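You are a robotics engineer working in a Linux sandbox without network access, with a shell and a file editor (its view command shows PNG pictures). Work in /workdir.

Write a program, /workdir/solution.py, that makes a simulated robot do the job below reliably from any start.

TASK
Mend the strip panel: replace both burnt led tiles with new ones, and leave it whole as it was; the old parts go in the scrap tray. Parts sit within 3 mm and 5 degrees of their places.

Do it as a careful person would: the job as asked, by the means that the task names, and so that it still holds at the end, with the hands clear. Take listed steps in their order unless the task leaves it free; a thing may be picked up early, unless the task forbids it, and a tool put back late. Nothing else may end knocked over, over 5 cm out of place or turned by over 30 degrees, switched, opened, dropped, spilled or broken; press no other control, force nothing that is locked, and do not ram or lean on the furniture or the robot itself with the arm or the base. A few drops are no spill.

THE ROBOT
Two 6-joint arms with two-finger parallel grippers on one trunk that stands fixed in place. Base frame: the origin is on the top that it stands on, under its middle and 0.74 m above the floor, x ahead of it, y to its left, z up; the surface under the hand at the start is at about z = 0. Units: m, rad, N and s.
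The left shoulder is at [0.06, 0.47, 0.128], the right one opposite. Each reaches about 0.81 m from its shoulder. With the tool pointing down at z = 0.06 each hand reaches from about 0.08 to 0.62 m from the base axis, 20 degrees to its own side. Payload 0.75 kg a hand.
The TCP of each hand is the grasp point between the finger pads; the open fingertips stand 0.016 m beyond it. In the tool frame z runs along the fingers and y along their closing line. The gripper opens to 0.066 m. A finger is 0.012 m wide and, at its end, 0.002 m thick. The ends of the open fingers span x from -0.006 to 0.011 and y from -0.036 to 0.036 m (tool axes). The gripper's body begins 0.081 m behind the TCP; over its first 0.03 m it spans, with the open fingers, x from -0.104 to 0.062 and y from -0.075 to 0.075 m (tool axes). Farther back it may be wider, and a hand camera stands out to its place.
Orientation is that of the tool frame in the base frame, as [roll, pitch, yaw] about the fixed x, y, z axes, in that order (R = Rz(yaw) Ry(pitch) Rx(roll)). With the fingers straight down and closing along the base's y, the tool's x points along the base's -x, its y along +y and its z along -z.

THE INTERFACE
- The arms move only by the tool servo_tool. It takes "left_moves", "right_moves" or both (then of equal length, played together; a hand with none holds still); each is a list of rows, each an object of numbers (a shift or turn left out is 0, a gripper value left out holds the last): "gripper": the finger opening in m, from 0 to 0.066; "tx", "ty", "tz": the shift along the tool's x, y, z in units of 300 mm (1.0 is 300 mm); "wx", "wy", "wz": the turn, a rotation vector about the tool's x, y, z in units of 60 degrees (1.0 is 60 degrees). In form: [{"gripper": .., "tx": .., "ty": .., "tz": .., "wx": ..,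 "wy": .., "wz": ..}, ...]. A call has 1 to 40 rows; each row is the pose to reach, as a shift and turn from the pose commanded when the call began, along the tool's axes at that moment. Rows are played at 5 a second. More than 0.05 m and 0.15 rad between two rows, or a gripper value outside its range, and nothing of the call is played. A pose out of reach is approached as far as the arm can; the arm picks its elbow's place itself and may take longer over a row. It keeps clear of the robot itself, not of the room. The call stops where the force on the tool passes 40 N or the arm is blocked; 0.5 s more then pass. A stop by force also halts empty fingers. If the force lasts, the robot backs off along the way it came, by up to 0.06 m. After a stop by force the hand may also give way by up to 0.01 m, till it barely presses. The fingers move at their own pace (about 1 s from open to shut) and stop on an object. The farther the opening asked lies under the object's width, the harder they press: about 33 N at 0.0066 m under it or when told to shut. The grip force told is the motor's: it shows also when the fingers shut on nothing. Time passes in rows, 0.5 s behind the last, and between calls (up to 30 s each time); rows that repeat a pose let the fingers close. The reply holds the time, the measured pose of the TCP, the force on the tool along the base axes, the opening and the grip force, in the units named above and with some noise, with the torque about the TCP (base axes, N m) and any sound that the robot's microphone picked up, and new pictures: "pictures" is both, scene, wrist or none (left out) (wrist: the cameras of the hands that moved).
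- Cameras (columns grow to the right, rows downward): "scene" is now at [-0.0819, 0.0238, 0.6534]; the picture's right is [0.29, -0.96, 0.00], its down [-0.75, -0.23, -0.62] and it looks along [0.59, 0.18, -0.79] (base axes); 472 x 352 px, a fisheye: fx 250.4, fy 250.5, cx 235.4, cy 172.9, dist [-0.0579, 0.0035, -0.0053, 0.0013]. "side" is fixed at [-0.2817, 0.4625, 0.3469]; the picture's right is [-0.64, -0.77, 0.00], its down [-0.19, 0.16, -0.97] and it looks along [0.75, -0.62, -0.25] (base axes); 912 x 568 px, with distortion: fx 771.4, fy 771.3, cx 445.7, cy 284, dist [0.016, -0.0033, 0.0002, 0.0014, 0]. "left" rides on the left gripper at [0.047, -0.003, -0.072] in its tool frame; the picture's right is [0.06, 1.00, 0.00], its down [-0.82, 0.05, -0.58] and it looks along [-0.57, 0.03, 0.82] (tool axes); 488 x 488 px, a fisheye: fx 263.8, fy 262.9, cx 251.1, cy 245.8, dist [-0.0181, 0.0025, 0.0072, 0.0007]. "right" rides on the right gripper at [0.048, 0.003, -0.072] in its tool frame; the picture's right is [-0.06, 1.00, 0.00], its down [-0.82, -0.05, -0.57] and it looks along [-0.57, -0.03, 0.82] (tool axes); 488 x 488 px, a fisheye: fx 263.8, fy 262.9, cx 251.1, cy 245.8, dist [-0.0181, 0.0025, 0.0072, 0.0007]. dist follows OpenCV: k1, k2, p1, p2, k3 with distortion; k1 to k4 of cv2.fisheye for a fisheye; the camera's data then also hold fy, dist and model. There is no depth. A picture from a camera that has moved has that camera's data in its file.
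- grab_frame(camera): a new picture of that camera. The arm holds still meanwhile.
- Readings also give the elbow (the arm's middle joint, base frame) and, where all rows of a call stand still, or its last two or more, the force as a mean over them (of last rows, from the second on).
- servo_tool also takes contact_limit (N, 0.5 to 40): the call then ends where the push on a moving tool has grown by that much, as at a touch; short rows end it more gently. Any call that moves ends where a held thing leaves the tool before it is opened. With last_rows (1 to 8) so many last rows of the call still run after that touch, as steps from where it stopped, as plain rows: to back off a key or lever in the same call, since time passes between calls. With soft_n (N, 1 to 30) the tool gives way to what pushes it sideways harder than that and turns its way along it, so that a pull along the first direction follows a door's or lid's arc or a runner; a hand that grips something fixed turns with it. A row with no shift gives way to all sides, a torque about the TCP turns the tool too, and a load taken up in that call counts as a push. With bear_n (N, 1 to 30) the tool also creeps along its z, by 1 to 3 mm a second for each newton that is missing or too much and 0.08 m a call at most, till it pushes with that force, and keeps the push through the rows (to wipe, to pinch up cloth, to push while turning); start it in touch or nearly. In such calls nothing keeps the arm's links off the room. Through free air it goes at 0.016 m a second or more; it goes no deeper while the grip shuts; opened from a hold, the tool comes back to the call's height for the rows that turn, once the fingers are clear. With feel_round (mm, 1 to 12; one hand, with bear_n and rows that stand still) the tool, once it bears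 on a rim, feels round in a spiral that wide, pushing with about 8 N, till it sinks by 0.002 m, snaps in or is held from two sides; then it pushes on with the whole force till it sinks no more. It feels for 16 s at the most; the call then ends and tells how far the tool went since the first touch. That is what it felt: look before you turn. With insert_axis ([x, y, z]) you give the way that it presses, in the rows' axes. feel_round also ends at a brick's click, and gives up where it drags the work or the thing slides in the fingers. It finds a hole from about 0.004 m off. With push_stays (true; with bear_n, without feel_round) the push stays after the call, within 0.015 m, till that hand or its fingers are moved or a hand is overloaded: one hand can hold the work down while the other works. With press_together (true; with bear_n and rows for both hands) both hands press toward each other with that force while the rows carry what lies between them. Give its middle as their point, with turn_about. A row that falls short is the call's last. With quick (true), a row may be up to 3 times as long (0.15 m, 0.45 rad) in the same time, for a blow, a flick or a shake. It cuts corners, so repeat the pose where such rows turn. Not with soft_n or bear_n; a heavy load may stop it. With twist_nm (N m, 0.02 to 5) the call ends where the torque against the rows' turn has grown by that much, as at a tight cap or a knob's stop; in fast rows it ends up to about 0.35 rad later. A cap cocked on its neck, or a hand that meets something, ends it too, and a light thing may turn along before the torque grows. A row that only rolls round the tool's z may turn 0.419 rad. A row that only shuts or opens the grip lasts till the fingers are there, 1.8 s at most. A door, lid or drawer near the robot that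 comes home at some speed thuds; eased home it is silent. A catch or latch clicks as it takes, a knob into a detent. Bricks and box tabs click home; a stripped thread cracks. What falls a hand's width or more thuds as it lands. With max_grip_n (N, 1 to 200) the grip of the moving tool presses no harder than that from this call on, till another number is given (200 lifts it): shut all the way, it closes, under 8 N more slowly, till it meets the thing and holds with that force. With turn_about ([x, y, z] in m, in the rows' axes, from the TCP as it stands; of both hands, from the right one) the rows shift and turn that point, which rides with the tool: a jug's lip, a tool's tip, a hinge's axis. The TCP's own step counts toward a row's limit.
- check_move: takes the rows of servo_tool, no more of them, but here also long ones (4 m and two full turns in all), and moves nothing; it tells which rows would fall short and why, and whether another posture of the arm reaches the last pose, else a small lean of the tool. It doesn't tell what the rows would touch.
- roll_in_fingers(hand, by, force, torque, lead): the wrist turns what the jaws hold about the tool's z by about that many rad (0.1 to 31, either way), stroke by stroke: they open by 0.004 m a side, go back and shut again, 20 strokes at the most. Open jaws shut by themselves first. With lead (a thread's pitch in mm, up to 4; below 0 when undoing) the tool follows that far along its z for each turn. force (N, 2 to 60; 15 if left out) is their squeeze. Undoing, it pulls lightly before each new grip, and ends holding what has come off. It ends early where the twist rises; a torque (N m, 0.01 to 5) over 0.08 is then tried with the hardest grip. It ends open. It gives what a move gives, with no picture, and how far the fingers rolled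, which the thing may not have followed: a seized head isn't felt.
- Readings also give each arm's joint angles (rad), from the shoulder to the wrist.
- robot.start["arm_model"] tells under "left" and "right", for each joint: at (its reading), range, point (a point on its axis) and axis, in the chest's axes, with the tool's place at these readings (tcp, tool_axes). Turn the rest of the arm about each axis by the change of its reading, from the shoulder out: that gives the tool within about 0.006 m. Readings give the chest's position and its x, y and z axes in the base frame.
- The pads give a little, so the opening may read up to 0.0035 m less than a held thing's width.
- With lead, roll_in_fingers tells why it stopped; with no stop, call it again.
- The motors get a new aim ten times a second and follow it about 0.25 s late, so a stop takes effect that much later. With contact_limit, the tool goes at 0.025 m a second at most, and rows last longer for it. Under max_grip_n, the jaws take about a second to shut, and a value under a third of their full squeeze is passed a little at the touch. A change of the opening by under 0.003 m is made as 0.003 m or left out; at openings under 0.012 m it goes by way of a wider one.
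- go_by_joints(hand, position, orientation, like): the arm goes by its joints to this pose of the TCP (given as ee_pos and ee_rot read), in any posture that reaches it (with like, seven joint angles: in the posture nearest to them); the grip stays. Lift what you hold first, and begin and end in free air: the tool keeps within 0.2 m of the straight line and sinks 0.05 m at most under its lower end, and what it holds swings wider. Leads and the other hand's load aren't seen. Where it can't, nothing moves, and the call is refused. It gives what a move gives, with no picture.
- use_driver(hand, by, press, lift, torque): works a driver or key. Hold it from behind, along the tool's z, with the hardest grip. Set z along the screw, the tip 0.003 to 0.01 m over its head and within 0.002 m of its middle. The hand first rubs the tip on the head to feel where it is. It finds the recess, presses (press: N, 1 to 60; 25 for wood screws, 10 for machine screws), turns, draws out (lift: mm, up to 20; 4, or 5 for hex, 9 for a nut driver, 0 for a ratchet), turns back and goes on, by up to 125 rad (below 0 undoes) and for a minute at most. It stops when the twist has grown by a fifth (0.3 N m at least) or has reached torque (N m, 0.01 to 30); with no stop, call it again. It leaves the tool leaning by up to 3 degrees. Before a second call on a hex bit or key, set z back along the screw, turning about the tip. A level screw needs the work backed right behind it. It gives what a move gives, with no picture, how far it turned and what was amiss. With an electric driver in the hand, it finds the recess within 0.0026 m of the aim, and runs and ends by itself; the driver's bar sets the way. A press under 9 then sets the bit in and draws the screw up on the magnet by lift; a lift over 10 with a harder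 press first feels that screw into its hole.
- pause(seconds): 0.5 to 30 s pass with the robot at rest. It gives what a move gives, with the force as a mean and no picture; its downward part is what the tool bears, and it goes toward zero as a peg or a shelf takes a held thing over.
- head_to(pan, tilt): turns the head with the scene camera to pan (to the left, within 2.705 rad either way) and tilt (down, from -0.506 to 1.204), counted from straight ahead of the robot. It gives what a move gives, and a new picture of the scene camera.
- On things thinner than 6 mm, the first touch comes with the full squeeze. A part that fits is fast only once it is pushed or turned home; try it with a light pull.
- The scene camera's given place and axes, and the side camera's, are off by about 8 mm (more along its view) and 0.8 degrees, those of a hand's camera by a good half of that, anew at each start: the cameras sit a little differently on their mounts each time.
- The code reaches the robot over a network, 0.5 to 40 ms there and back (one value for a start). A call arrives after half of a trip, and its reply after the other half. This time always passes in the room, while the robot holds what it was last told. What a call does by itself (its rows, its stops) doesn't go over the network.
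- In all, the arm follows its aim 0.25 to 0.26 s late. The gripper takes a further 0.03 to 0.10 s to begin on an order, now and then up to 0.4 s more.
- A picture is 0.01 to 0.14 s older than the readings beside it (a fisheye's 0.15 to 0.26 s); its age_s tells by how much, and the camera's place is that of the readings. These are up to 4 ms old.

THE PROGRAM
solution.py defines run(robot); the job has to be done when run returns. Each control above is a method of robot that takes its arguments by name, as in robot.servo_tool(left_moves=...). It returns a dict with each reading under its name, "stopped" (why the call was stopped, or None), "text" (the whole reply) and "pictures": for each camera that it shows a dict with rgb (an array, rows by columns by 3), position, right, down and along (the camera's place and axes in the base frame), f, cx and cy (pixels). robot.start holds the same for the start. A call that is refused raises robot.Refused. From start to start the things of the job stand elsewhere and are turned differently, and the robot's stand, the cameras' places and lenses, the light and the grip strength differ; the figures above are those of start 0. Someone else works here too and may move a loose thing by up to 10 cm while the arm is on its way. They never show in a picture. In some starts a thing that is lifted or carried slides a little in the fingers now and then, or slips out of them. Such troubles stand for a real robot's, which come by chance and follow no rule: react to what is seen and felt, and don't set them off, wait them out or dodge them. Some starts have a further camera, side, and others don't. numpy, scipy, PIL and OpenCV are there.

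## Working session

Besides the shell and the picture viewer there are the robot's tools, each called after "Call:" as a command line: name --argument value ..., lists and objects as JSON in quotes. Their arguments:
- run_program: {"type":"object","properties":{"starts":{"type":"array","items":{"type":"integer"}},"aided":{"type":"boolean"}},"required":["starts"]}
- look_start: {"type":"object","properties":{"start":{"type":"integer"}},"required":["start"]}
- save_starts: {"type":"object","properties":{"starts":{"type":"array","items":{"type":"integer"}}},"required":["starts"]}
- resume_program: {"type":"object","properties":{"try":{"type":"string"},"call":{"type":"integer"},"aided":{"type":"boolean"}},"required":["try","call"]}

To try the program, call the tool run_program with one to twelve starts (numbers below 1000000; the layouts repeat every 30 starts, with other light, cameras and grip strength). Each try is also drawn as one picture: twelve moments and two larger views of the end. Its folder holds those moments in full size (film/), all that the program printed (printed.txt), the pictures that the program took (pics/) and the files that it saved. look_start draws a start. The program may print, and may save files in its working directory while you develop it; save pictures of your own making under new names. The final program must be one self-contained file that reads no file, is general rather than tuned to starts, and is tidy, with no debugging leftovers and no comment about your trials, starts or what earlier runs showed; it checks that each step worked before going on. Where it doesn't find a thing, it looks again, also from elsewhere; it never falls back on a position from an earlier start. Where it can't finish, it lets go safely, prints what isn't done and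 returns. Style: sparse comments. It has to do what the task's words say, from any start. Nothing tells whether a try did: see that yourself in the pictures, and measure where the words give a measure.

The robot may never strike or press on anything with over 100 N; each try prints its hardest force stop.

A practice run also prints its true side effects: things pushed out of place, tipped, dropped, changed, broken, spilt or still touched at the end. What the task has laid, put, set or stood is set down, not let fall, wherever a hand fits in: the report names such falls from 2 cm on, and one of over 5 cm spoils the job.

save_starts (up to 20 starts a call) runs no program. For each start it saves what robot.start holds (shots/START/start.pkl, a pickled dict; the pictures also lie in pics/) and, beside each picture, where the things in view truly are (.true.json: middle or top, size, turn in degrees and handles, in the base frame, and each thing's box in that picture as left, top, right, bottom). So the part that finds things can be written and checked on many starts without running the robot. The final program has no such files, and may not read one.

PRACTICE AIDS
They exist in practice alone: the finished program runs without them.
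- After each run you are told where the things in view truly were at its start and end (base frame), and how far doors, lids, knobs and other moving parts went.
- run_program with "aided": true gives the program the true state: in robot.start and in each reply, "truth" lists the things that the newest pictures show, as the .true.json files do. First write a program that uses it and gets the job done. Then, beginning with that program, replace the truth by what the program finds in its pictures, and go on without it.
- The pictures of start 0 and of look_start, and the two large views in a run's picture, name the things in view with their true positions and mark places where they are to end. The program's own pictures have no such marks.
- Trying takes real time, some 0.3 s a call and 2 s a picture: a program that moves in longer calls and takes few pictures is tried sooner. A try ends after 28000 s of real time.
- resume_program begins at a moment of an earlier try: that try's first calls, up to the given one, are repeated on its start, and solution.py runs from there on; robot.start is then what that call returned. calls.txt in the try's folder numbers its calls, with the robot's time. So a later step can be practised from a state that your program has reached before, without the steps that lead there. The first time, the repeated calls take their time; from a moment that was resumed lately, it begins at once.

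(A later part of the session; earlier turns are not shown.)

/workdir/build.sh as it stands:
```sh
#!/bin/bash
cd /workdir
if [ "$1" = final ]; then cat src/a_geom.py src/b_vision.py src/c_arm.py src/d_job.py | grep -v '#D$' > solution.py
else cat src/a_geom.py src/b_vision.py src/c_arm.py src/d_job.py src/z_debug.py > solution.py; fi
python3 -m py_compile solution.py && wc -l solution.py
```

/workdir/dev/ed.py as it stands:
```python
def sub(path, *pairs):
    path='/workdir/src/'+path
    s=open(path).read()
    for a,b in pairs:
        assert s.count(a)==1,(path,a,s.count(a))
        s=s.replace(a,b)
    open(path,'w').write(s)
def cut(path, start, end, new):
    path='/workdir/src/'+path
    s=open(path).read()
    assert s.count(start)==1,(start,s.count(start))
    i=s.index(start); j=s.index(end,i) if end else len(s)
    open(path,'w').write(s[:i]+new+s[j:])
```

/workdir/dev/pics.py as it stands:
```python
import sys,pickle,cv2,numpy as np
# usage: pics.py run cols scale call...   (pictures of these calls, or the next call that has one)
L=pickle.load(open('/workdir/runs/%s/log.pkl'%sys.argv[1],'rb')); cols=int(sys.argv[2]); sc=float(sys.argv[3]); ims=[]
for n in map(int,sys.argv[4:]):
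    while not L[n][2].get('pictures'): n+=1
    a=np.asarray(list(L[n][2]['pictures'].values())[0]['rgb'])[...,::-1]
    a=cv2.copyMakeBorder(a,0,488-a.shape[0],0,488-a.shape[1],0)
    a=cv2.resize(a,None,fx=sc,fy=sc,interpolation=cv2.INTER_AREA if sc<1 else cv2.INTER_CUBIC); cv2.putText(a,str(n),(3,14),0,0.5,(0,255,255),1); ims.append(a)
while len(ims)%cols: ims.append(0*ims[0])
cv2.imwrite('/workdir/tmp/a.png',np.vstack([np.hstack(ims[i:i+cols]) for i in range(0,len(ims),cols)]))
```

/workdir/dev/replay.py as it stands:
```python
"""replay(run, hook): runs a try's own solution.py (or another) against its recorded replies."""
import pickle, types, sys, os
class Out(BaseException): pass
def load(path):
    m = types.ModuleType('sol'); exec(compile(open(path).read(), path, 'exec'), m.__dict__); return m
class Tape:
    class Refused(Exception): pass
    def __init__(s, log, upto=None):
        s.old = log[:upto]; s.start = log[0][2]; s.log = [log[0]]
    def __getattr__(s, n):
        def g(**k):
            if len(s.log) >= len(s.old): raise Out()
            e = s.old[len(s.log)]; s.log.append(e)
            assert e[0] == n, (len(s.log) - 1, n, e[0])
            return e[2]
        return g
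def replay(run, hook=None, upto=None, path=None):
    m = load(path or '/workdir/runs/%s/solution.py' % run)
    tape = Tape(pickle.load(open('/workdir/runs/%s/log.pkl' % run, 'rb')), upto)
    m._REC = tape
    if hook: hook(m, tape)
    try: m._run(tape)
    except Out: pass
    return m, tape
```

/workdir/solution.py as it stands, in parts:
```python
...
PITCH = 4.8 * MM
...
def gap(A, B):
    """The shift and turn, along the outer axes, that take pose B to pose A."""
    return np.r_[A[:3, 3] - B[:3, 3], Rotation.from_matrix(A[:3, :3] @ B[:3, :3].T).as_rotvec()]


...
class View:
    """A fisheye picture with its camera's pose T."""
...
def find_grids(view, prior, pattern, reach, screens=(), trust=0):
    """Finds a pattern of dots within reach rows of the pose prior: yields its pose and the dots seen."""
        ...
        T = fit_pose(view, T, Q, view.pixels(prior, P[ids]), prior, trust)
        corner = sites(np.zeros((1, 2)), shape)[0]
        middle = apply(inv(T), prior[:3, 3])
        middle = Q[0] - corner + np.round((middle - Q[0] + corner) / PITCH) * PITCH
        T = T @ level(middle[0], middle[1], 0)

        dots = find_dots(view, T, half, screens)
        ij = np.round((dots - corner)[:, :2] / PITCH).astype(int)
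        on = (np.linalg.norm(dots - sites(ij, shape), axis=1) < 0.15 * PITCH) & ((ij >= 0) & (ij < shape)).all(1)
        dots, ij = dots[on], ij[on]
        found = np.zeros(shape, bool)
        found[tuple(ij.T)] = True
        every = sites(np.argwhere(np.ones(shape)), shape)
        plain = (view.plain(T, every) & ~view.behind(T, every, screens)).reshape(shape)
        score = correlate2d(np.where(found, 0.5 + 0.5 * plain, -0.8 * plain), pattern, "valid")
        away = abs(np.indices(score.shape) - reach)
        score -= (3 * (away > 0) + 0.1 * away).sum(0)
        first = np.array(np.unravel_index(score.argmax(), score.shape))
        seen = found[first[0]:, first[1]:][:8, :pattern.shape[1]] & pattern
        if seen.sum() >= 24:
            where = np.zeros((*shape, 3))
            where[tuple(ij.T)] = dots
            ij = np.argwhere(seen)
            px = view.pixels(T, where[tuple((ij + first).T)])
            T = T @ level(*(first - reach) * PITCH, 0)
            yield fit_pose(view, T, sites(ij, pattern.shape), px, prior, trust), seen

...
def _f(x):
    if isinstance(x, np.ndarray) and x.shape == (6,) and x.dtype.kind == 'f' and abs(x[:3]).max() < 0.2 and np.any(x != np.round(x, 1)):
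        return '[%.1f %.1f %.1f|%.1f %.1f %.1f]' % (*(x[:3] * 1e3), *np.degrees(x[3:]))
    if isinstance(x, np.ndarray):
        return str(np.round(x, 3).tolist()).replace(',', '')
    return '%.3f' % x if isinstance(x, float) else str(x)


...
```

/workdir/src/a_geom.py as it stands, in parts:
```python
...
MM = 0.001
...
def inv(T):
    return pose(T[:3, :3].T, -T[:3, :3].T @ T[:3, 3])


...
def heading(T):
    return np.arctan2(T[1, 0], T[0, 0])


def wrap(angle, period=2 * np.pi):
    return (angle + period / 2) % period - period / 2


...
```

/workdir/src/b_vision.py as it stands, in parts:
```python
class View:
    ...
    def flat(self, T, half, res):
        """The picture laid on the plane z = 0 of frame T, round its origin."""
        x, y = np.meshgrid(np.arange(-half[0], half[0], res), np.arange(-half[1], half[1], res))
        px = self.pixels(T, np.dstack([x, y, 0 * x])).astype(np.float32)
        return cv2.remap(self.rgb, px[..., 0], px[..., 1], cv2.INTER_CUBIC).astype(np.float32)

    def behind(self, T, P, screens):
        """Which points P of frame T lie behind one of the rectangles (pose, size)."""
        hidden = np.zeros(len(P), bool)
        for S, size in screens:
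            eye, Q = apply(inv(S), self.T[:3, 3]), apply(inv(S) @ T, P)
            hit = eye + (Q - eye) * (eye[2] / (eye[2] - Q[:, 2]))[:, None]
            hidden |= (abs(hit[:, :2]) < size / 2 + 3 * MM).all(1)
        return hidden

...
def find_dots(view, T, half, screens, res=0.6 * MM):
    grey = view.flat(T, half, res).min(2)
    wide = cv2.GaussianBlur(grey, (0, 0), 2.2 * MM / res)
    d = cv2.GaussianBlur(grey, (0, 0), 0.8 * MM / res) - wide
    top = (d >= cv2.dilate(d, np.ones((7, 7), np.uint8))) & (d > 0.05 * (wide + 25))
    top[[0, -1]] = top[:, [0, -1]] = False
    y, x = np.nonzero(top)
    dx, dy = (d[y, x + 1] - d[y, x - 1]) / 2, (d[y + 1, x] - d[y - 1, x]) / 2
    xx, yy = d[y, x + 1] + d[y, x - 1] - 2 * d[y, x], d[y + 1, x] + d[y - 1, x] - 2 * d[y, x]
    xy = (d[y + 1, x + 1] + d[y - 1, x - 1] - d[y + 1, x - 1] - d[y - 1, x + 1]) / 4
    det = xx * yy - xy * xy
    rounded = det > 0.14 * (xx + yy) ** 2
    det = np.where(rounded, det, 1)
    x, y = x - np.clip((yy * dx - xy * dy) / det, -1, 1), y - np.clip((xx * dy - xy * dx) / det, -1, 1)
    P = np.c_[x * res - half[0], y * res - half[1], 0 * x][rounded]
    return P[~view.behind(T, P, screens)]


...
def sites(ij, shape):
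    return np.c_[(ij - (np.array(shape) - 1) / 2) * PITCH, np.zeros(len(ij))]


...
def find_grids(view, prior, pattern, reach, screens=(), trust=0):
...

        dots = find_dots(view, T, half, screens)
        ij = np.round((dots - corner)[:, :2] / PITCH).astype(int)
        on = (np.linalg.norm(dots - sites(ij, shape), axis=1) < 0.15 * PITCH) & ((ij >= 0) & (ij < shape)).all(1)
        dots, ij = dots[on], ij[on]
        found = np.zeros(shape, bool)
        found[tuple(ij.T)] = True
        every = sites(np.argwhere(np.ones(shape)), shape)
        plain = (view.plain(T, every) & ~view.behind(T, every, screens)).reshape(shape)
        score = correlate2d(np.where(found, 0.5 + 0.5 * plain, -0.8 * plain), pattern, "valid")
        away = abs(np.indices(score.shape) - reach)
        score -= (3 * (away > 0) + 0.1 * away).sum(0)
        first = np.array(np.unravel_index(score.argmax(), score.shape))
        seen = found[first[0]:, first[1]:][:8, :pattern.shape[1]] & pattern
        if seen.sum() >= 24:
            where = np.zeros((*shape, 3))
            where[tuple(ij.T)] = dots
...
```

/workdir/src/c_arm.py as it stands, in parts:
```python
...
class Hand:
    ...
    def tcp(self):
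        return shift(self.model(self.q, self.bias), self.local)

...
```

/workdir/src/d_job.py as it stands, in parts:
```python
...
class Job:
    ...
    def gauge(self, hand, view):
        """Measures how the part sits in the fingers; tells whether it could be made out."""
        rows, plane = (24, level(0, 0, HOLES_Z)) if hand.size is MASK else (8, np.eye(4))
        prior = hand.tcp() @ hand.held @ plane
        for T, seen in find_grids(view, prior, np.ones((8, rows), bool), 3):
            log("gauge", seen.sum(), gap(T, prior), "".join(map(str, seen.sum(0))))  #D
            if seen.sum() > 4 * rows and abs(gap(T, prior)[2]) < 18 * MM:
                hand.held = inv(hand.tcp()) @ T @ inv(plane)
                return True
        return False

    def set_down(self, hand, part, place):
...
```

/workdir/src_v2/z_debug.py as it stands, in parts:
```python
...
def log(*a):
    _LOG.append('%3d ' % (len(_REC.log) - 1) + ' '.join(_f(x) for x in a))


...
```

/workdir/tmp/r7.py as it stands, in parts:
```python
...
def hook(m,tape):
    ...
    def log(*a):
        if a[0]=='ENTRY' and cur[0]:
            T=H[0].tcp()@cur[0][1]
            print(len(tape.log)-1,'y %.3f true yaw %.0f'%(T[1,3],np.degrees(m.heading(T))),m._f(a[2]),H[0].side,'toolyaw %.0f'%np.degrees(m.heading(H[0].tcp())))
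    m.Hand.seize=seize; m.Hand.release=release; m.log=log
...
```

```bash
cd /workdir && awk '$1>=225 && $1<=247 || $1>=291 && $1<=310 || $1>=351 && $1<=371' runs/019_start107/log.txt | grep -v "  up" | cut -c1-130
```

```text
225 gauge 63 [0.4 0.0 -0.4|0.0 0.0 0.0] 88888788
225 sight right [-0.3 0.5 -0.4|0.0 0.0 0.0] [0 16 0 48 53 54]
229 sight right [0.5 -0.2 0.4|0.0 0.0 -0.1] [0 16 64 57 15 3]
229   dn [0.1 0.2 26.9|0.5 -0.4 0.5] [1.5 2.99 0.3]
230   dn [0.6 0.6 25.2|0.8 -0.7 0.5] [0.6 1.5 0.9]
231   dn [0.3 0.3 22.9|1.1 -0.7 0.4] [0.9 0.1 2.0]
232   dn [-1.1 -1.9 17.3|-0.0 -0.0 0.0] [-1.1 -0.4 -0.8]
233   dn [-0.1 -0.7 15.9|0.1 -0.1 0.0] [-0.3 -1.1 0.7]
234   dn [0.2 -0.2 14.4|0.1 -0.3 -0.0] [-1.0 -0.2 1.0]
235   dn [0.4 -0.0 14.1|0.2 -0.2 -0.1] [-0.6 -1.1 0.8]
236   dn [0.6 0.7 12.6|0.2 -0.2 -0.1] [0.1 1.1 2.0]
237   dn [0.5 0.6 12.4|0.2 -0.2 -0.1] [0.7 0.2 1.1]
238   dn [0.1 -0.3 10.9|0.1 -0.1 -0.0] [0.2 2.6 0.5]
238   dn [0.1 -0.3 10.9|0.1 -0.1 -0.0] [0.2 2.6 0.5]
239   dn [0.4 0.1 10.8|0.3 -0.3 -0.1] [-0.4 1.6 1.7]
240   dn [0.3 0.1 10.4|0.3 -0.1 -0.1] [-0.5 0.9 1.2]
241   dn [0.2 0.3 9.2|0.4 -0.1 -0.1] [-0.5 1.9 3.6]
242   dn [0.5 0.6 8.1|0.5 -0.1 -0.2] [1.7 1.7 1.0]
242   dn [0.5 -0.1 8.1|0.5 -0.1 -0.2] [1.7 1.7 1.0]
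243   dn [0.5 0.0 5.7|0.5 -0.1 -0.2] [1.1 0.1 4.8]
244   dn [0.6 0.2 5.6|0.6 -0.3 -0.2] [0.5 1.6 11.5]
244   touch [0.6 0.2 5.6|0.6 -0.3 -0.2] [0.5 1.6 11.5]
245   wiggle -0.005 [-0.2 -0.6 9.8]
246   wiggle 0.002 [0.4 0.5 10.6]
246 ENTRY True [0.7 0.2 5.6|0.7 -0.1 -0.6] [0.4 0.5 10.6]
291 gauge 64 [0.1 -0.6 -0.2|-0.4 0.1 0.1] 88888888
291 sight right [-0.3 0.4 -0.2|-0.0 -0.0 0.1] [0 32 0 32 52 25]
295 sight right [0.6 -0.7 0.4|-0.0 -0.0 -0.0] [0 0 56 51 9 1]
295   dn [0.4 1.2 30.3|0.9 -0.2 0.1] [-0.04 0.91 1.67]
296   dn [0.9 0.9 26.0|0.9 -0.4 0.2] [0.7 1.2 1.9]
297   dn [0.3 0.1 20.8|0.5 -0.0 0.2] [0.2 1.2 1.4]
298   dn [0.3 -0.6 18.0|0.5 -0.0 0.1] [0.3 1.4 2.4]
299   dn [0.5 -0.2 15.9|0.5 -0.0 0.1] [0.8 0.5 1.3]
300   dn [0.9 -0.2 14.4|0.5 -0.0 0.1] [-0.1 1.3 1.5]
301   dn [0.3 -0.3 12.8|0.5 0.0 -0.0] [0.2 1.6 1.3]
301   dn [0.3 -0.3 12.8|0.5 0.0 -0.0] [0.2 1.6 1.3]
302   dn [-0.5 -0.5 11.2|0.5 0.2 -0.1] [-0.4 1.2 1.8]
303   dn [0.1 -0.2 9.9|0.5 0.2 -0.1] [0.8 1.4 1.6]
304   dn [0.2 0.0 8.8|0.5 0.2 -0.1] [0.3 0.9 1.9]
305   dn [0.6 0.5 6.3|0.5 0.2 -0.1] [0.2 0.7 1.8]
305   dn [0.6 -0.2 6.3|0.5 0.2 -0.1] [0.2 0.7 1.8]
306   dn [0.6 -0.4 5.9|0.6 0.0 -0.1] [0.0 -0.1 5.9]
307   dn [0.7 -0.3 5.9|0.6 0.0 -0.1] [-0.6 -0.8 10.4]
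307   touch [0.7 -0.3 5.9|0.6 0.0 -0.1] [-0.6 -0.8 10.4]
308   wiggle -0.217 [1.2 -0.9 10.5]
309   wiggle -0.412 [0.2 -0.9 5.6]
309 ENTRY True [2.4 -0.2 5.5|1.1 -0.2 0.0] [0.2 -0.9 5.6]
351 gauge 59 [-0.4 -0.5 0.4|-0.4 -0.1 -0.0] 38888888
351 sight right [-0.6 4.7 0.0|0.0 -0.0 -0.0] [0 0 8 60 45 49]
355 sight right [0.3 0.3 -0.2|0.1 0.0 -0.0] [0 21 54 48 29 7]
355   dn [0.3 -0.0 29.9|0.3 -0.4 -0.1] [0.83 2.25 0.47]
356   dn [0.6 0.7 27.9|0.7 -0.6 -0.1] [0.0 1.3 1.7]
357   dn [0.6 -0.0 23.4|0.8 -0.6 0.0] [0.2 1.1 0.5]
358   dn [-0.9 -0.5 19.5|0.4 -0.0 -0.1] [-0.7 -0.1 1.2]
359   dn [-0.4 0.1 16.8|0.2 -0.0 -0.1] [-0.7 -0.9 1.7]
360   dn [-0.4 -0.2 15.9|0.4 -0.1 -0.1] [0.6 0.6 1.8]
361   dn [-0.1 0.4 13.9|0.4 -0.1 -0.0] [0.5 0.0 1.9]
361   dn [-0.1 0.4 13.9|0.4 -0.1 -0.0] [0.5 0.0 1.9]
362   dn [0.1 0.4 12.2|0.4 -0.1 -0.0] [0.6 1.0 2.4]
363   dn [0.3 0.5 10.8|0.4 -0.1 -0.0] [-0.3 1.1 1.0]
364   dn [0.4 0.7 10.0|0.4 -0.1 -0.0] [-0.3 2.3 5.4]
365   dn [0.4 0.7 10.0|0.3 -0.2 0.0] [-0.4 0.7 8.5]
365   touch [0.4 0.0 10.0|0.3 -0.2 0.0] [-0.4 0.7 8.5]
366   wiggle -3.392 [0.7 -1.7 1.2]
366   dn [2.9 -3.4 6.6|-0.5 -0.5 0.0] [0.7 -1.7 1.2]
366   dn [3.0 -4.1 6.6|-0.5 -0.5 0.0] [0.7 -1.7 1.2]
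367   dn [2.9 -4.0 5.9|-0.2 -0.1 -0.2] [0.1 -3.3 8.7]
367   touch [2.9 -4.0 5.9|-0.2 -0.1 -0.2] [0.1 -3.3 8.7]
368   wiggle -0.001 [-0.9 -5.6 8.0]
369   wiggle -2.997 [-0.3 -4.2 1.8]
369   dn [0.6 -3.8 2.9|-0.4 0.2 -0.1] [-0.3 -4.2 1.8]
369   dn [0.6 -4.5 2.9|-0.4 0.2 -0.1] [-0.3 -4.2 1.8]
370   dn [0.8 -4.6 1.4|-0.3 0.7 -0.1] [-1.2 -6.1 4.0]
370 ENTRY True [0.8 -4.6 1.4|-0.3 0.7 -0.1] [-1.2 -6.1 4.0]
371   press 6 0.914 [-0.9 -4.8 14.9]
```

```bash
cd /workdir && python3 - <<'E'
import re,glob,numpy as np
rows=[]
for f in sorted(glob.glob('runs/01[89]_start*/log.txt')):
    for l in open(f):
        m=re.match(r'\s*(\d+) sight (\w+) \[(\S+) (\S+) (\S+)\|',l)
        if m and int(m[1])>20: rows.append((f[5:-8],int(m[1]),m[2],float(m[3]),float(m[4]),float(m[5]),l.strip()))
a=np.array([r[3:6] for r in rows]); print(len(a),np.percentile(abs(a),[50,90,99,100],axis=0))
for r in rows:
    if max(abs(r[3]),abs(r[4]))>1.8: print(r[0],r[6])
E
python3 dev/pics.py 019_start107 4 1 225 229 351 355; awk '$1>=191 && $1<=225' runs/019_start107/log.txt | grep -v "  dn" | cut -c1-120
```

```text
362 [[0.2   0.2   0.2  ]
 [0.6   0.5   0.6  ]
 [1.    1.178 1.6  ]
 [3.    4.7   2.1  ]]
018_start72 404 sight left [-0.7 1.9 -0.5|0.1 -0.1 0.0] [0 0 25 64 0 0]
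019_start107 351 sight right [-0.6 4.7 0.0|0.0 -0.0 -0.0] [0 0 8 60 45 49]
019_start107 400 sight right [-0.2 -4.5 -1.2|-0.1 -0.2 0.1] [64 40 0 0 0 0]
019_start109 132 sight left [3.0 0.1 -0.6|0.0 0.0 -0.0] [0 50 0 0 0 0]
019_start109 222 sight left [-2.4 -0.4 0.4|-0.1 0.1 0.0] [63 64 64 64 53 64]
191 SETBACK fit the plug is crosswise to its socket
191 spot 1.164 [0.16 -0.24 0.018] 0.347
194 gauge 64 [0.1 0.1 -1.9|-0.5 1.0 0.0] 88888888
201 lower [0.3 0.5 -1.8|-0.2 -0.0 0.1] 2.000 [-2.5 -3.8 14.1]
205 plan 0.023 0.023 right right
208 spy tile 64 0.000 [-1.1 -1.3 0.4|0.2 -0.4 0.1]
208 plan 0.056 0.056 right right
211 spy tile 64 0.000 [0.3 0.1 -0.1|0.2 -0.1 -0.1]
221 seize 0.036
225 gauge 63 [0.4 0.0 -0.4|0.0 0.0 0.0] 88888788
225 sight right [-0.3 0.5 -0.4|0.0 0.0 0.0] [0 16 0 48 53 54]
```

View /workdir/tmp/a.png

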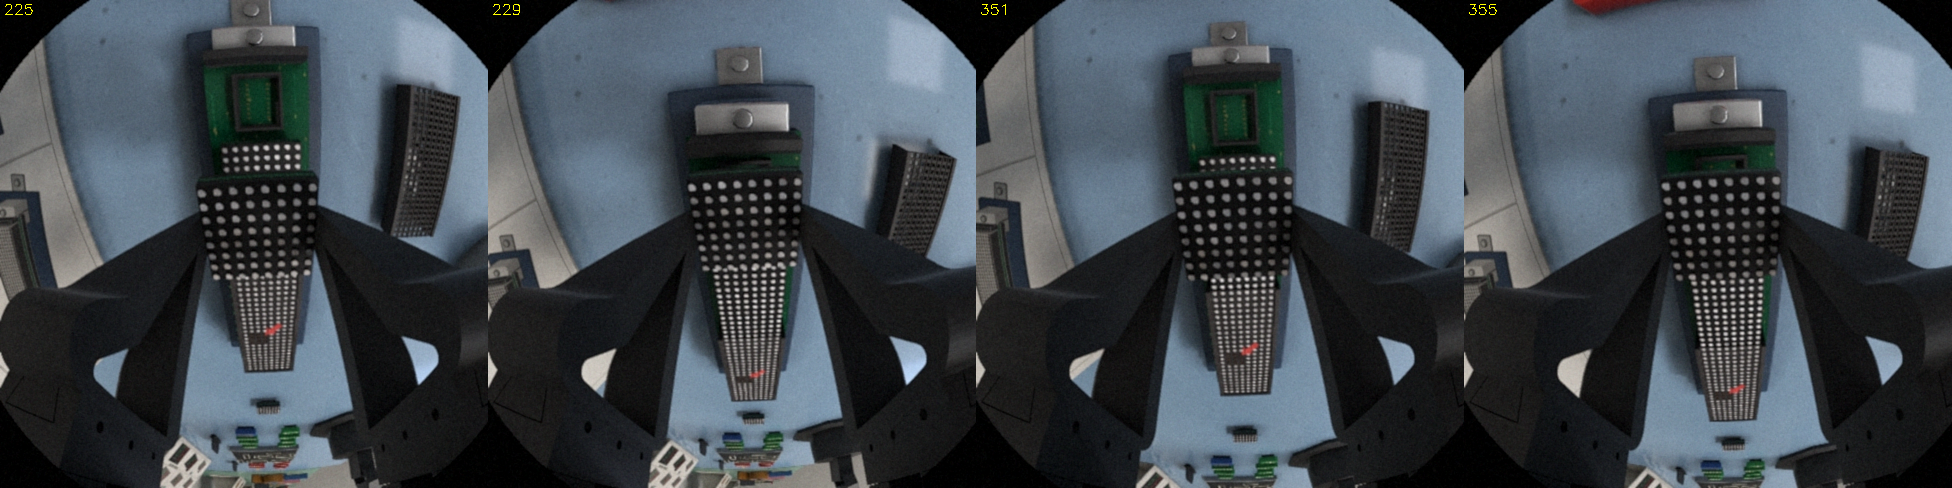

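```bash
cd /workdir && cat > dev/gshow.py <<'E'
import sys,pickle; sys.path.insert(0,'/workdir/dev')
from replay import load
import numpy as np
m=load('/workdir/solution.py')
def mk(e):
    v=m.View.__new__(m.View); v.__dict__.update(e['view']); return v
def show(run,call,who):
    e=[e for e in pickle.load(open('/workdir/tmp/grids_%s.pkl'%run,'rb')) if e['call']==call and e['who'] in who][0]
    def tr(frame,ev,arg):
        if frame.f_code.co_name!='find_grids': return None
        def loc(frame,ev,arg):
            if ev=='line' and 'first = np.array' in SRC[frame.f_lineno-1]:
                L=frame.f_locals
                for i in range(L['found'].shape[0]): print(''.join('#' if f and p else 'o' if f else '.' if p else ' ' for f,p in zip(L['found'][i],L['plain'][i]))+'|')
                print(np.round(L['score'],1)[1:-1])
            return loc
        return loc
    sys.settrace(tr); r=list(m.find_grids(mk(e),e['prior'],e['pattern'],e['reach'],e['screens'],e['trust'])); sys.settrace(None)
    for T,s in r: print(m._f(m.gap(T,e['prior'])),s.sum())
SRC=open('/workdir/solution.py').read().split('\n')
if __name__=='__main__': show(sys.argv[1],int(sys.argv[2]),sys.argv[3:])
E
python3 dev/gshow.py 019_start107 351 sight '<listcomp>'; python3 dev/gshow.py 019_start109 132 sight '<listcomp>'; awk '$1>=125 && $1<=165' runs/019_start109/log.txt | grep -v "  dn" | cut -c1-120
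```

```text
............                                          |
...........                                           |
...........                                           |
...........                ####o                      |
............               ####oooooooooooooooooooo   |
............               ####oooooo ooooooooooooo   |
............               ####ooooooo oooooooooooo   |
............               ####oooooooo   ooooooooo   |
............               ####oooooooo   ooooooooo   |
............               ####oooooooo   ooooooooo   |
............               ####oooooooooooooooooooo   |
............               ....                       |
............                                          |
............                                          |
[[33.3 42.3 51.3 63.3 64.2 64.1 64. ]
 [43.6 53.1 62.6 75.1 76.8 76.7 76.6]
 [58.4 68.4 78.4 91.4 93.9 93.8 93.7]
 [46.8 56.8 66.8 79.8 83.1 83.  82.9]
 [34.2 43.7 53.2 65.7 69.  68.9 68.8]]
[-0.6 4.7 0.0|0.0 -0.0 -0.0] 162
  .............                                       |
  .............                                       |
  .............                                       |
  .............                                       |
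  .....#...####oo                                     |
  .........#####o                                     |
  .........#####o                                     |
  .........#####o                                     |
  .#.......#####o                                     |
  .........#####o                                     |
  .........#####oo                                    |
  .........####ooo                                    |
  .............                                       |
  .............                                       |
[[-8.3 -1.8  4.7 14.2  8.5  5.8  3.1]
 [ 0.5  7.  13.5 23.  15.5 11.   6.5]
 [12.8 19.3 25.8 35.3 26.  19.7 13.4]
 [18.4 24.9 31.4 40.9 29.8 21.7 13.6]
 [10.1 16.6 23.1 32.6 23.3 17.  10.7]]
[3.0 0.1 -0.6|0.0 0.0 -0.0] 50
128 seize 0.037
132 gauge 63 [1.1 0.1 -0.1|0.1 -0.4 0.3] 88888887
132 sight left [3.0 0.1 -0.6|0.0 0.0 -0.0] [0 50 0 0 0 0]
136 sight left [-0.6 0.2 0.2|0.1 -0.0 0.0] [0 64 18 0 0 0]
156   touch [0.2 -0.0 4.0|-0.8 0.2 0.2] [1.3 -3.6 6.9]
157   wiggle -2.106 [-1.5 4.7 -1.1]
160 ENTRY True [0.5 0.3 1.0|-1.0 0.5 0.0] [-2.8 5.9 0.4]
161   press 6 0.739 [0.7 -1.4 9.5]
162   press 10 0.446 [-0.8 3.5 11.5]
163   press 14 0.547 [-0.1 0.6 16.1]
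164   press 18 0.447 [1.1 -5.2 19.3]
165    >> heard: snap
165   press 22 -0.534 [1.9 -6.9 22.7]
```

```bash
cd /workdir && cat > dev/geval.py <<'E'
import sys,pickle,glob,types; sys.path.insert(0,'/workdir/dev')
import numpy as np
def variant(*pairs):
    s=open('/workdir/solution.py').read()
    for a,b in pairs:
        assert s.count(a)==1,a; s=s.replace(a,b)
    s=s.replace("        seen = found[first[0]:","        MARG.append(np.diff(np.sort(score.ravel())[-2:])[0])\n        seen = found[first[0]:")
    m=types.ModuleType('s'); m.MARG=[]; exec(compile(s,'s','exec'),m.__dict__); return m
def run(m,who,pat='019'):
    out=[]
    for f in sorted(glob.glob('/workdir/tmp/grids_%s*.pkl'%pat)):
        for e in pickle.load(open(f,'rb')):
            if e['who'] not in who: continue
            v=m.View.__new__(m.View); v.__dict__.update(e['view']); r=[]
            for T,s in m.find_grids(v,e['prior'],e['pattern'],e['reach'],e['screens'],e['trust']): r.append((T,s,m.MARG[-1]))
            out.append((e,r))
    return out
if __name__=='__main__':
  for tol in sys.argv[1:]:
    m=variant(("< 0.15 * PITCH","< %s * PITCH"%tol)); print('tol',tol)
    D=[];M=[]
    for e,r in run(m,('sight','<listcomp>')):
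        if not r: print('none',e['run'],e['call']); continue
        T,s,mg=max(r,key=lambda x:x[1].sum()); T0,s0=max(e['res'],key=lambda x:x[1].sum()); d=m.gap(T,T0); D.append(d); M.append(mg)
        if abs(d[:3]).max()>0.0006 or mg<3: print(e['run'],e['call'],m._f(d),s.sum(),s0.sum(),'margin %.1f'%mg)
    print(np.percentile(abs(np.array(D))[:,:3]*1e3,[50,90,99],axis=0).round(2).tolist(),np.percentile(M,[1,5,25,50]).round(1))
    for e,r in run(m,('gauge',)):
        r=[x for x in r if x[1].sum()>4*e['pattern'].shape[1] and abs(m.gap(x[0],e['prior'])[2])<0.018]
        if not r: print('gauge none',e['run'],e['call']); continue
        T,s,mg=r[0]; d=m.gap(T,e['res'][0][0] if e['res'] else e['prior'])
        if abs(d[:3]).max()>0.0005 or mg<3 or not e['res']: print('gauge',e['run'],e['call'],m._f(d),s.sum(),'margin %.1f'%mg)
E
time python3 dev/geval.py 0.15 0.25
```

```text
tol 0.15
019_start107 351 [0.0 0.0 0.0 0.0 0.0 0.0] 162 162 margin 0.1
019_start115 195 [0.0 0.0 0.0 0.0 0.0 0.0] 205 205 margin 2.2
019_start116 130 [0.0 0.0 0.0 0.0 0.0 0.0] 157 157 margin 2.2
019_start99 348 [0.0 0.0 0.0 0.0 0.0 0.0] 243 243 margin 2.7
[[0.0, 0.0, 0.0], [0.0, 0.0, 0.0], [0.0, 0.0, 0.0]] [ 2.4  3.1  7.5 11. ]
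gauge 019_start103 242 [0.0 0.0 0.0 0.0 0.0 0.0] 169 margin 2.8
gauge 019_start103 327 [0.7 -0.0 0.2|0.7 -0.1 0.4] 63 margin 9.6
gauge 019_start103 483 [0.0 0.0 0.0 0.0 0.0 0.0] 159 margin 2.3
gauge 019_start107 400 [0.0 0.0 0.0 0.0 0.0 0.0] 150 margin 0.0
gauge 019_start107 606 [-0.4 -0.1 0.3|0.0 0.1 0.2] 62 margin 9.6
gauge 019_start109 245 [0.0 0.0 0.0 0.0 0.0 0.0] 148 margin 2.0
gauge 019_start109 453 [0.0 0.0 0.0 0.0 0.0 0.0] 151 margin 2.5
gauge 019_start111 46 [0.0 0.0 0.0 0.0 0.0 0.0] 150 margin 2.3
gauge 019_start111 446 [0.0 0.0 0.0 0.0 0.0 0.0] 170 margin 2.8
gauge 019_start116 481 [-0.2 0.1 -0.1|-0.1 0.2 0.1] 62 margin 9.6
gauge 019_start119 174 [0.0 0.0 0.0 0.0 0.0 0.0] 147 margin 2.8
gauge 019_start119 375 [1.0 0.3 0.2|0.1 0.7 -0.3] 62 margin 12.2
gauge 019_start119 463 [0.0 0.0 0.0 0.0 0.0 0.0] 160 margin 2.3
gauge 019_start91 172 [1.0 -0.0 0.1|-0.1 -0.0 -0.4] 64 margin 7.6
gauge 019_start91 212 [-0.2 -0.3 0.3|0.4 0.0 -0.1] 64 margin 13.1
gauge 019_start91 249 [-0.7 0.3 -0.0|0.1 -0.2 -0.6] 64 margin 12.5
gauge 019_start98 221 [0.0 0.0 0.0 0.0 0.0 0.0] 149 margin 2.8
gauge 019_start98 380 [0.3 -0.0 -0.1|-0.1 0.1 0.0] 63 margin 9.6
tol 0.25
019_start100 199 [-0.0 -0.0 0.0|-0.0 0.0 0.0] 191 176 margin 2.2
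019_start100 325 [-0.0 0.0 -0.0|0.0 -0.0 -0.0] 218 217 margin 2.7
019_start103 263 [0.0 0.0 0.0 0.0 0.0 0.0] 230 230 margin 2.7
019_start107 170 [0.0 0.0 0.0 0.0 0.0 0.0] 167 167 margin 2.2
019_start107 229 [0.0 0.0 0.0 0.0 0.0 0.0] 155 155 margin 2.7
019_start107 351 [-0.0 4.8 0.0|0.0 0.0 0.0] 163 162 margin 0.1
019_start107 355 [0.0 0.0 -0.0|0.0 -0.0 -0.0] 161 159 margin 2.6
019_start111 262 [0.0 0.0 0.0 0.0 0.0 0.0] 215 215 margin 2.7
019_start115 129 [-0.0 0.0 -0.0|0.0 -0.0 0.0] 181 174 margin 2.2
019_start115 195 [0.0 0.0 -0.0|0.0 0.0 -0.0] 211 205 margin 1.7
019_start116 130 [0.0 0.0 0.0 0.0 0.0 0.0] 157 157 margin 2.2
019_start116 260 [-0.0 0.0 -0.0|0.0 -0.0 -0.0] 210 208 margin 2.7
019_start119 131 [0.0 0.0 0.0 0.0 0.0 0.0] 161 161 margin 2.7
019_start90 258 [-0.0 0.0 -0.0|0.0 -0.0 -0.0] 235 234 margin 2.7
019_start91 290 [0.0 0.0 -0.0|0.0 0.0 -0.0] 219 207 margin 2.7
019_start91 412 [0.0 0.0 -0.0|0.0 0.0 0.0] 224 223 margin 2.7
019_start99 348 [-0.0 0.0 -0.0|0.0 0.0 -0.0] 244 243 margin 2.7
[[0.0, 0.0, 0.0], [0.0, 0.01, 0.01], [0.02, 0.05, 0.04]] [ 2.2  2.7  7.5 11. ]
gauge 019_start103 327 [0.7 -0.0 0.2|0.7 -0.1 0.4] 63 margin 9.6
gauge 019_start103 483 [0.0 -0.0 -0.0|-0.0 -0.0 -0.0] 160 margin 2.3
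gauge 019_start107 606 [-0.4 -0.1 0.3|0.0 0.1 0.2] 62 margin 9.1
gauge 019_start111 46 [-0.0 0.0 -0.0|-0.0 0.0 0.0] 155 margin 2.8
gauge 019_start111 446 [0.0 -0.0 -0.0|0.0 -0.0 0.0] 171 margin 2.8
gauge 019_start116 481 [-0.2 0.1 -0.1|-0.1 0.2 0.1] 62 margin 8.6
gauge 019_start116 566 [-0.0 -0.0 -0.0|0.0 0.1 -0.0] 157 margin 1.8
gauge 019_start119 227 [0.0 0.0 0.0 0.0 0.0 0.0] 170 margin 2.8
gauge 019_start119 375 [1.0 0.3 0.2|0.1 0.7 -0.3] 62 margin 8.1
gauge 019_start119 463 [-0.0 -0.0 -0.0|0.0 0.0 -0.0] 161 margin 2.8
gauge 019_start91 172 [1.0 -0.0 0.1|-0.1 -0.0 -0.4] 64 margin 6.1
gauge 019_start91 212 [-0.2 -0.3 0.3|0.4 0.0 -0.1] 64 margin 7.7
gauge 019_start91 249 [-0.7 0.3 -0.0|0.1 -0.2 -0.6] 64 margin 7.1
gauge 019_start98 380 [0.3 -0.0 -0.1|-0.1 0.1 0.0] 63 margin 9.1
real	0m27.126s
user	0m25.282s
sys	0m1.921s
```

```bash
cd /workdir && cat > dev/gflat.py <<'E'
import sys,pickle,cv2; sys.path.insert(0,'/workdir/dev')
from gshow import *
ims=[]
for a in sys.argv[1:]:
    run,call,who=a.split(':'); who=('sight','<listcomp>') if who=='s' else (who,)
    e=[e for e in pickle.load(open('/workdir/tmp/grids_%s.pkl'%run,'rb')) if e['call']==int(call) and e['who'] in who][0]
    v=mk(e); shape=np.array(e['pattern'].shape)+2*e['reach']; half=(shape/2+.5)*m.PITCH; T=e['prior']; res=0.00016
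    im=np.clip(v.flat(T,half,res)*1.3,0,255).astype(np.uint8)[...,::-1].copy()
    for P in m.sites(np.argwhere(e['pattern']),e['pattern'].shape): cv2.drawMarker(im,tuple(((P[:2]+half)/res).astype(int).tolist()),(0,0,255),0,7)
    for P in m.find_dots(v,T,half,e['screens']): cv2.circle(im,tuple(((P[:2]+half)/res).astype(int).tolist()),5,(0,255,0),1)
    ims.append(np.ascontiguousarray(im.transpose(1,0,2)))
W=max(i.shape[1] for i in ims)
cv2.imwrite('/workdir/tmp/a.png',np.vstack([cv2.copyMakeBorder(i,0,4,0,W-i.shape[1],0) for i in ims]))
E
python3 dev/gflat.py 019_start107:351:s 019_start115:195:s
```

```text
(no output)
```

View /workdir/tmp/a.png

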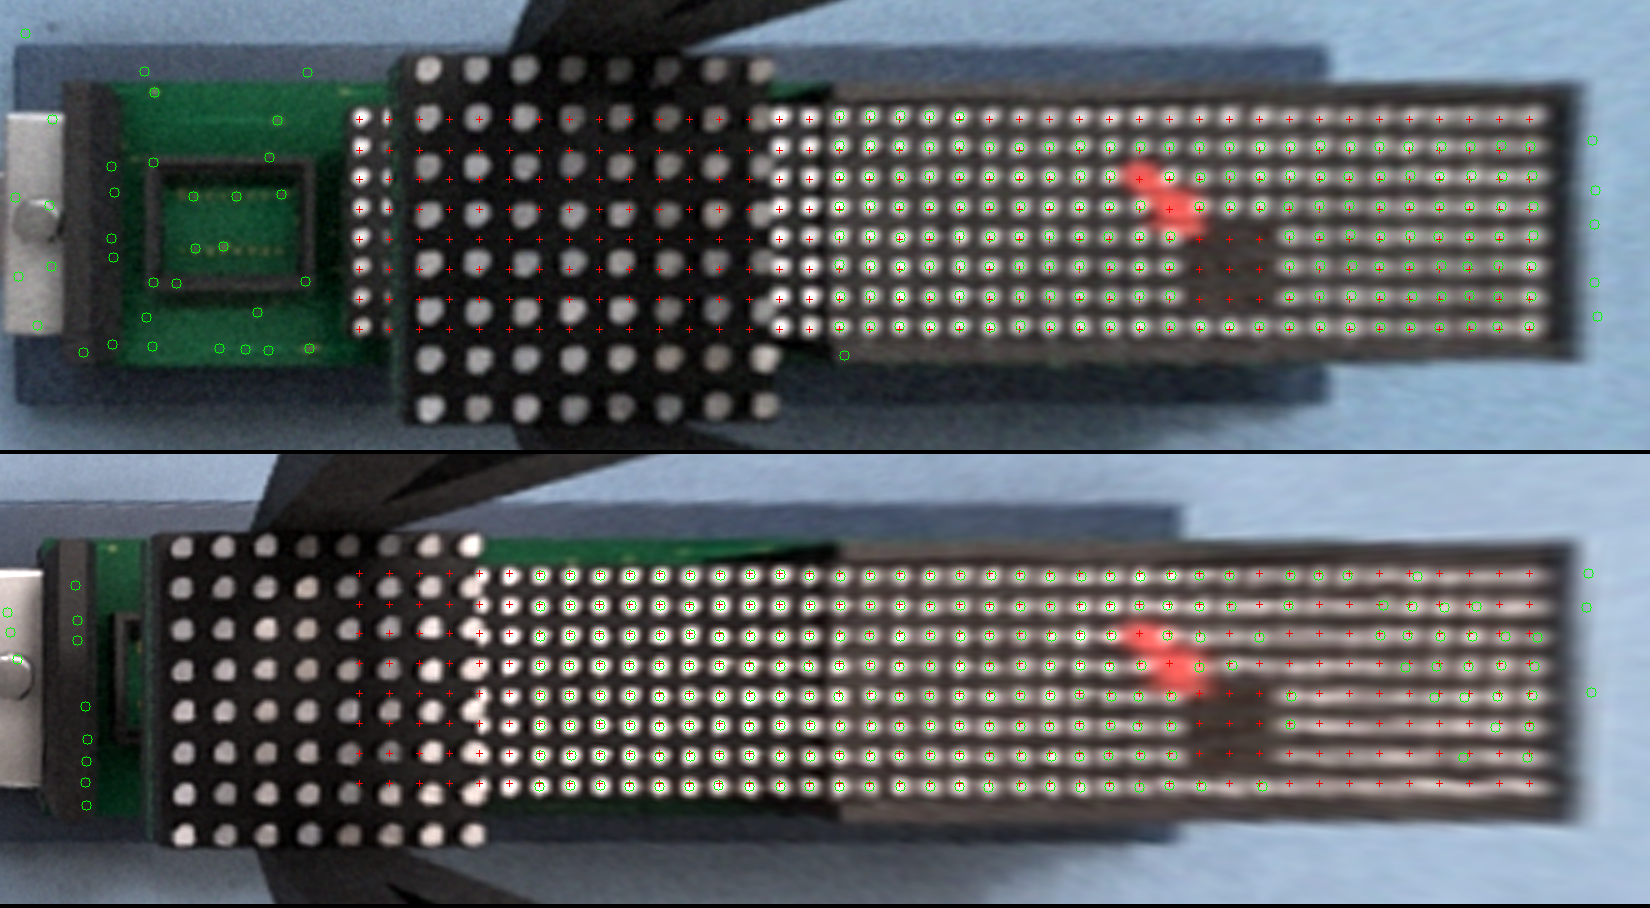

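```bash
cd /workdir && python3 - <<'E'
import sys; sys.path.insert(0,'dev')
from ed import *
sub('b_vision.py', ("def behind(self, T, P, screens):", "def behind(self, T, P, screens, margin):"),
 ("size / 2 + 3 * MM).all(1)", "size / 2 + margin).all(1)"),
 ("return P[~view.behind(T, P, screens)]", "return P[~view.behind(T, P, screens, 2 * MM)]"),
 ("~view.behind(T, every, screens))", "~view.behind(T, every, screens, 3.5 * MM))"))
E
./build.sh; python3 dev/geval.py 0.15 0.2
```

```text
1192 solution.py
tol 0.15
019_start107 351 [0.0 -4.6 -0.2|0.1 0.0 0.0] 188 162 margin 7.1
019_start115 195 [0.0 0.0 -0.0|0.0 0.0 0.0] 212 205 margin 2.2
019_start116 130 [-0.0 -0.1 0.1|-0.0 0.0 -0.0] 166 157 margin 2.2
019_start99 348 [0.0 0.0 0.0 0.0 0.0 0.0] 243 243 margin 2.7
[[0.0, 0.0, 0.0], [0.0, 0.0, 0.01], [0.03, 0.13, 0.11]] [ 2.9  3.1  7.6 11. ]
gauge 019_start103 242 [0.0 0.0 0.0 0.0 0.0 0.0] 169 margin 2.8
gauge 019_start103 327 [0.7 -0.0 0.2|0.7 -0.1 0.4] 63 margin 9.6
gauge 019_start103 483 [0.0 0.0 0.0 0.0 0.0 0.0] 159 margin 2.3
gauge 019_start107 400 [0.0 0.0 0.0 0.0 0.0 0.0] 150 margin 0.0
gauge 019_start107 606 [-0.4 -0.1 0.3|0.0 0.1 0.2] 62 margin 9.6
gauge 019_start109 245 [0.0 0.0 0.0 0.0 0.0 0.0] 148 margin 2.0
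gauge 019_start109 453 [0.0 0.0 0.0 0.0 0.0 0.0] 151 margin 2.5
gauge 019_start111 46 [0.0 0.0 0.0 0.0 0.0 0.0] 150 margin 2.3
gauge 019_start111 446 [0.0 0.0 0.0 0.0 0.0 0.0] 170 margin 2.8
gauge 019_start116 481 [-0.2 0.1 -0.1|-0.1 0.2 0.1] 62 margin 9.6
gauge 019_start119 174 [0.0 0.0 0.0 0.0 0.0 0.0] 147 margin 2.8
gauge 019_start119 375 [1.0 0.3 0.2|0.1 0.7 -0.3] 62 margin 12.2
gauge 019_start119 463 [0.0 0.0 0.0 0.0 0.0 0.0] 160 margin 2.3
gauge 019_start91 172 [1.0 -0.0 0.1|-0.1 -0.0 -0.4] 64 margin 7.6
gauge 019_start91 212 [-0.2 -0.3 0.3|0.4 0.0 -0.1] 64 margin 13.1
gauge 019_start91 249 [-0.7 0.3 -0.0|0.1 -0.2 -0.6] 64 margin 12.5
gauge 019_start98 221 [0.0 0.0 0.0 0.0 0.0 0.0] 149 margin 2.8
gauge 019_start98 380 [0.3 -0.0 -0.1|-0.1 0.1 0.0] 63 margin 9.6
tol 0.2
019_start103 263 [0.0 0.0 0.0 0.0 0.0 0.0] 230 230 margin 2.7
019_start107 170 [-0.0 0.1 -0.0|0.0 -0.0 -0.0] 177 167 margin 2.7
019_start107 229 [0.0 -0.1 0.0|-0.0 -0.0 -0.0] 162 155 margin 2.7
019_start107 351 [0.0 -4.6 -0.2|0.1 0.0 0.0] 188 162 margin 6.7
019_start107 355 [-0.0 -0.1 0.1|-0.1 0.0 -0.0] 178 159 margin 2.6
019_start115 129 [-0.0 -0.0 0.0|-0.0 0.0 0.0] 179 174 margin 2.7
019_start115 195 [0.0 0.0 -0.0|-0.0 0.0 0.0] 215 205 margin 1.7
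019_start116 130 [-0.0 -0.1 0.1|-0.0 0.0 -0.0] 166 157 margin 2.2
019_start116 260 [-0.0 -0.0 -0.0|0.0 -0.0 0.0] 209 208 margin 2.7
019_start91 290 [0.0 0.0 -0.0|0.0 0.0 0.0] 213 207 margin 2.7
019_start91 412 [0.0 0.0 -0.0|0.0 0.0 0.0] 224 223 margin 2.7
019_start99 348 [-0.0 0.0 -0.0|0.0 0.0 -0.0] 244 243 margin 2.7
[[0.0, 0.0, 0.0], [0.01, 0.01, 0.03], [0.03, 0.12, 0.12]] [ 2.6  3.1  7.6 11. ]
gauge 019_start103 242 [0.0 -0.0 -0.0|-0.0 -0.0 -0.0] 170 margin 2.8
gauge 019_start103 327 [0.7 -0.0 0.2|0.7 -0.1 0.4] 63 margin 9.6
gauge 019_start103 483 [0.0 -0.0 -0.0|-0.0 -0.0 -0.0] 160 margin 2.3
gauge 019_start107 400 [4.8 -0.0 0.0|0.0 -0.0 0.0] 152 margin 0.5
gauge 019_start107 606 [-0.4 -0.1 0.3|0.0 0.1 0.2] 62 margin 9.6
gauge 019_start109 453 [0.0 -0.0 -0.0|-0.0 -0.0 0.0] 165 margin 2.5
gauge 019_start111 46 [0.0 0.0 -0.0|-0.0 0.0 0.0] 154 margin 2.8
gauge 019_start111 446 [0.0 -0.0 -0.0|0.0 -0.0 0.0] 171 margin 2.8
gauge 019_start116 481 [-0.2 0.1 -0.1|-0.1 0.2 0.1] 62 margin 9.1
gauge 019_start119 227 [0.0 0.0 0.0 0.0 0.0 0.0] 170 margin 2.8
gauge 019_start119 375 [1.0 0.3 0.2|0.1 0.7 -0.3] 62 margin 9.9
gauge 019_start119 463 [-0.0 -0.0 -0.0|0.0 0.0 -0.0] 161 margin 2.8
gauge 019_start91 172 [1.0 -0.0 0.1|-0.1 -0.0 -0.4] 64 margin 7.6
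gauge 019_start91 212 [-0.2 -0.3 0.3|0.4 0.0 -0.1] 64 margin 11.3
gauge 019_start91 249 [-0.7 0.3 -0.0|0.1 -0.2 -0.6] 64 margin 8.9
gauge 019_start98 380 [0.3 -0.0 -0.1|-0.1 0.1 0.0] 63 margin 9.6
```

```bash
cd /workdir && python3 - <<'E'
import sys; sys.path.insert(0,'dev')
from ed import *
sub('d_job.py', ("""                hand.held = inv(hand.tcp()) @ T @ inv(plane)
                return True
""", """                hand.held = inv(hand.tcp()) @ T @ inv(plane)
                hand.held[1, 3] = wrap(hand.held[1, 3], PITCH)  # The fingers centre it.
                return True
"""))
from replay import *
import numpy as np
def hook(m,tape):
    J=m.Job
    f=J.lower_in
    def g(self,hand,goal,door,entry):
        print(len(tape.log),'lower',hand.side,'part yaw %.0f'%np.degrees(m.heading(goal@hand.held)),'tool yaw %.0f lean %.0f'%(np.degrees(m.heading(goal)),np.degrees(np.arccos(-goal[2,2]))),'held',np.round(hand.held[:3,3]*1e3,1))
        return f(self,hand,goal,door,entry)
    J.lower_in=g
    c=J.clasp
    def h(self,hand,G,size,place):
        print(len(tape.log),'clasp',hand.side,np.round(place[:3,3],3),'yaw %.0f'%np.degrees(m.heading(place)))
        return c(self,hand,G,size,place)
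    J.clasp=h
    s=J.set_down
    def k(self,hand,part,place):
        print(len(tape.log),'set',hand.side,np.round(place[:3,3],3),'yaw %.0f'%np.degrees(m.heading(place)))
        return s(self,hand,part,place)
    J.set_down=k
replay('019_start107',hook)
E
```

```text
27 clasp right [ 0.268 -0.123  0.054] yaw 0
43 set right [ 0.15  -0.12   0.018] yaw 0
69 clasp right [ 0.268 -0.161  0.054] yaw 0
88 set right [ 0.289 -0.309  0.022] yaw 0
117 clasp left [0.328 0.114 0.018] yaw -16
128 set left [0.16  0.    0.018] yaw 0
154 clasp right [0.159 0.001 0.016] yaw 0
171 lower right part yaw 90 tool yaw -90 lean 1 held [ 2.1 -0.2  1.2]
192 set right [ 0.16  -0.24   0.018] yaw 0
213 clasp right [ 0.16  -0.241  0.016] yaw 1
230 lower right part yaw 0 tool yaw -90 lean 0 held [ 3.  -0.2  3. ]
254 set right [0.15  0.08  0.018] yaw -90
279 clasp right [0.15  0.08  0.015] yaw -90
296 lower right part yaw -90 tool yaw -90 lean 8 held [ 2.1 -0.2  3. ]
317 set right [ 0.35  -0.21   0.018] yaw -90
339 clasp right [ 0.349 -0.21   0.018] yaw -90
356 lower right part yaw -180 tool yaw -90 lean 7 held [ 4.8 -0.1  2.8]
388 clasp right [ 0.151 -0.128  0.018] yaw 2
403 lower right part yaw 0 tool yaw -89 lean 0 held [ 0.5 -0.1  3.9]
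440 clasp left [ 0.267 -0.007  0.054] yaw 0
457 set left [0.15  0.    0.018] yaw 0
482 clasp right [ 0.267 -0.007  0.054] yaw 0
500 set right [ 0.289 -0.369  0.022] yaw 0
529 clasp left [0.265 0.266 0.018] yaw 1
546 lower left part yaw 0 tool yaw 90 lean 0 held [3.3 0.1 2.4]
573 set left [0.33  0.13  0.018] yaw 135
595 clasp left [0.33  0.13  0.018] yaw 136
607 set left [0.17  0.12  0.018] yaw 0
629 clasp left [0.169 0.12  0.018] yaw 1
646 lower left part yaw 90 tool yaw 90 lean 1 held [ 4.2 -0.   1.5]
679 clasp left [0.151 0.001 0.018] yaw 0
695 lower left part yaw 0 tool yaw 90 lean 0 held [3.4 0.1 2.8]
```

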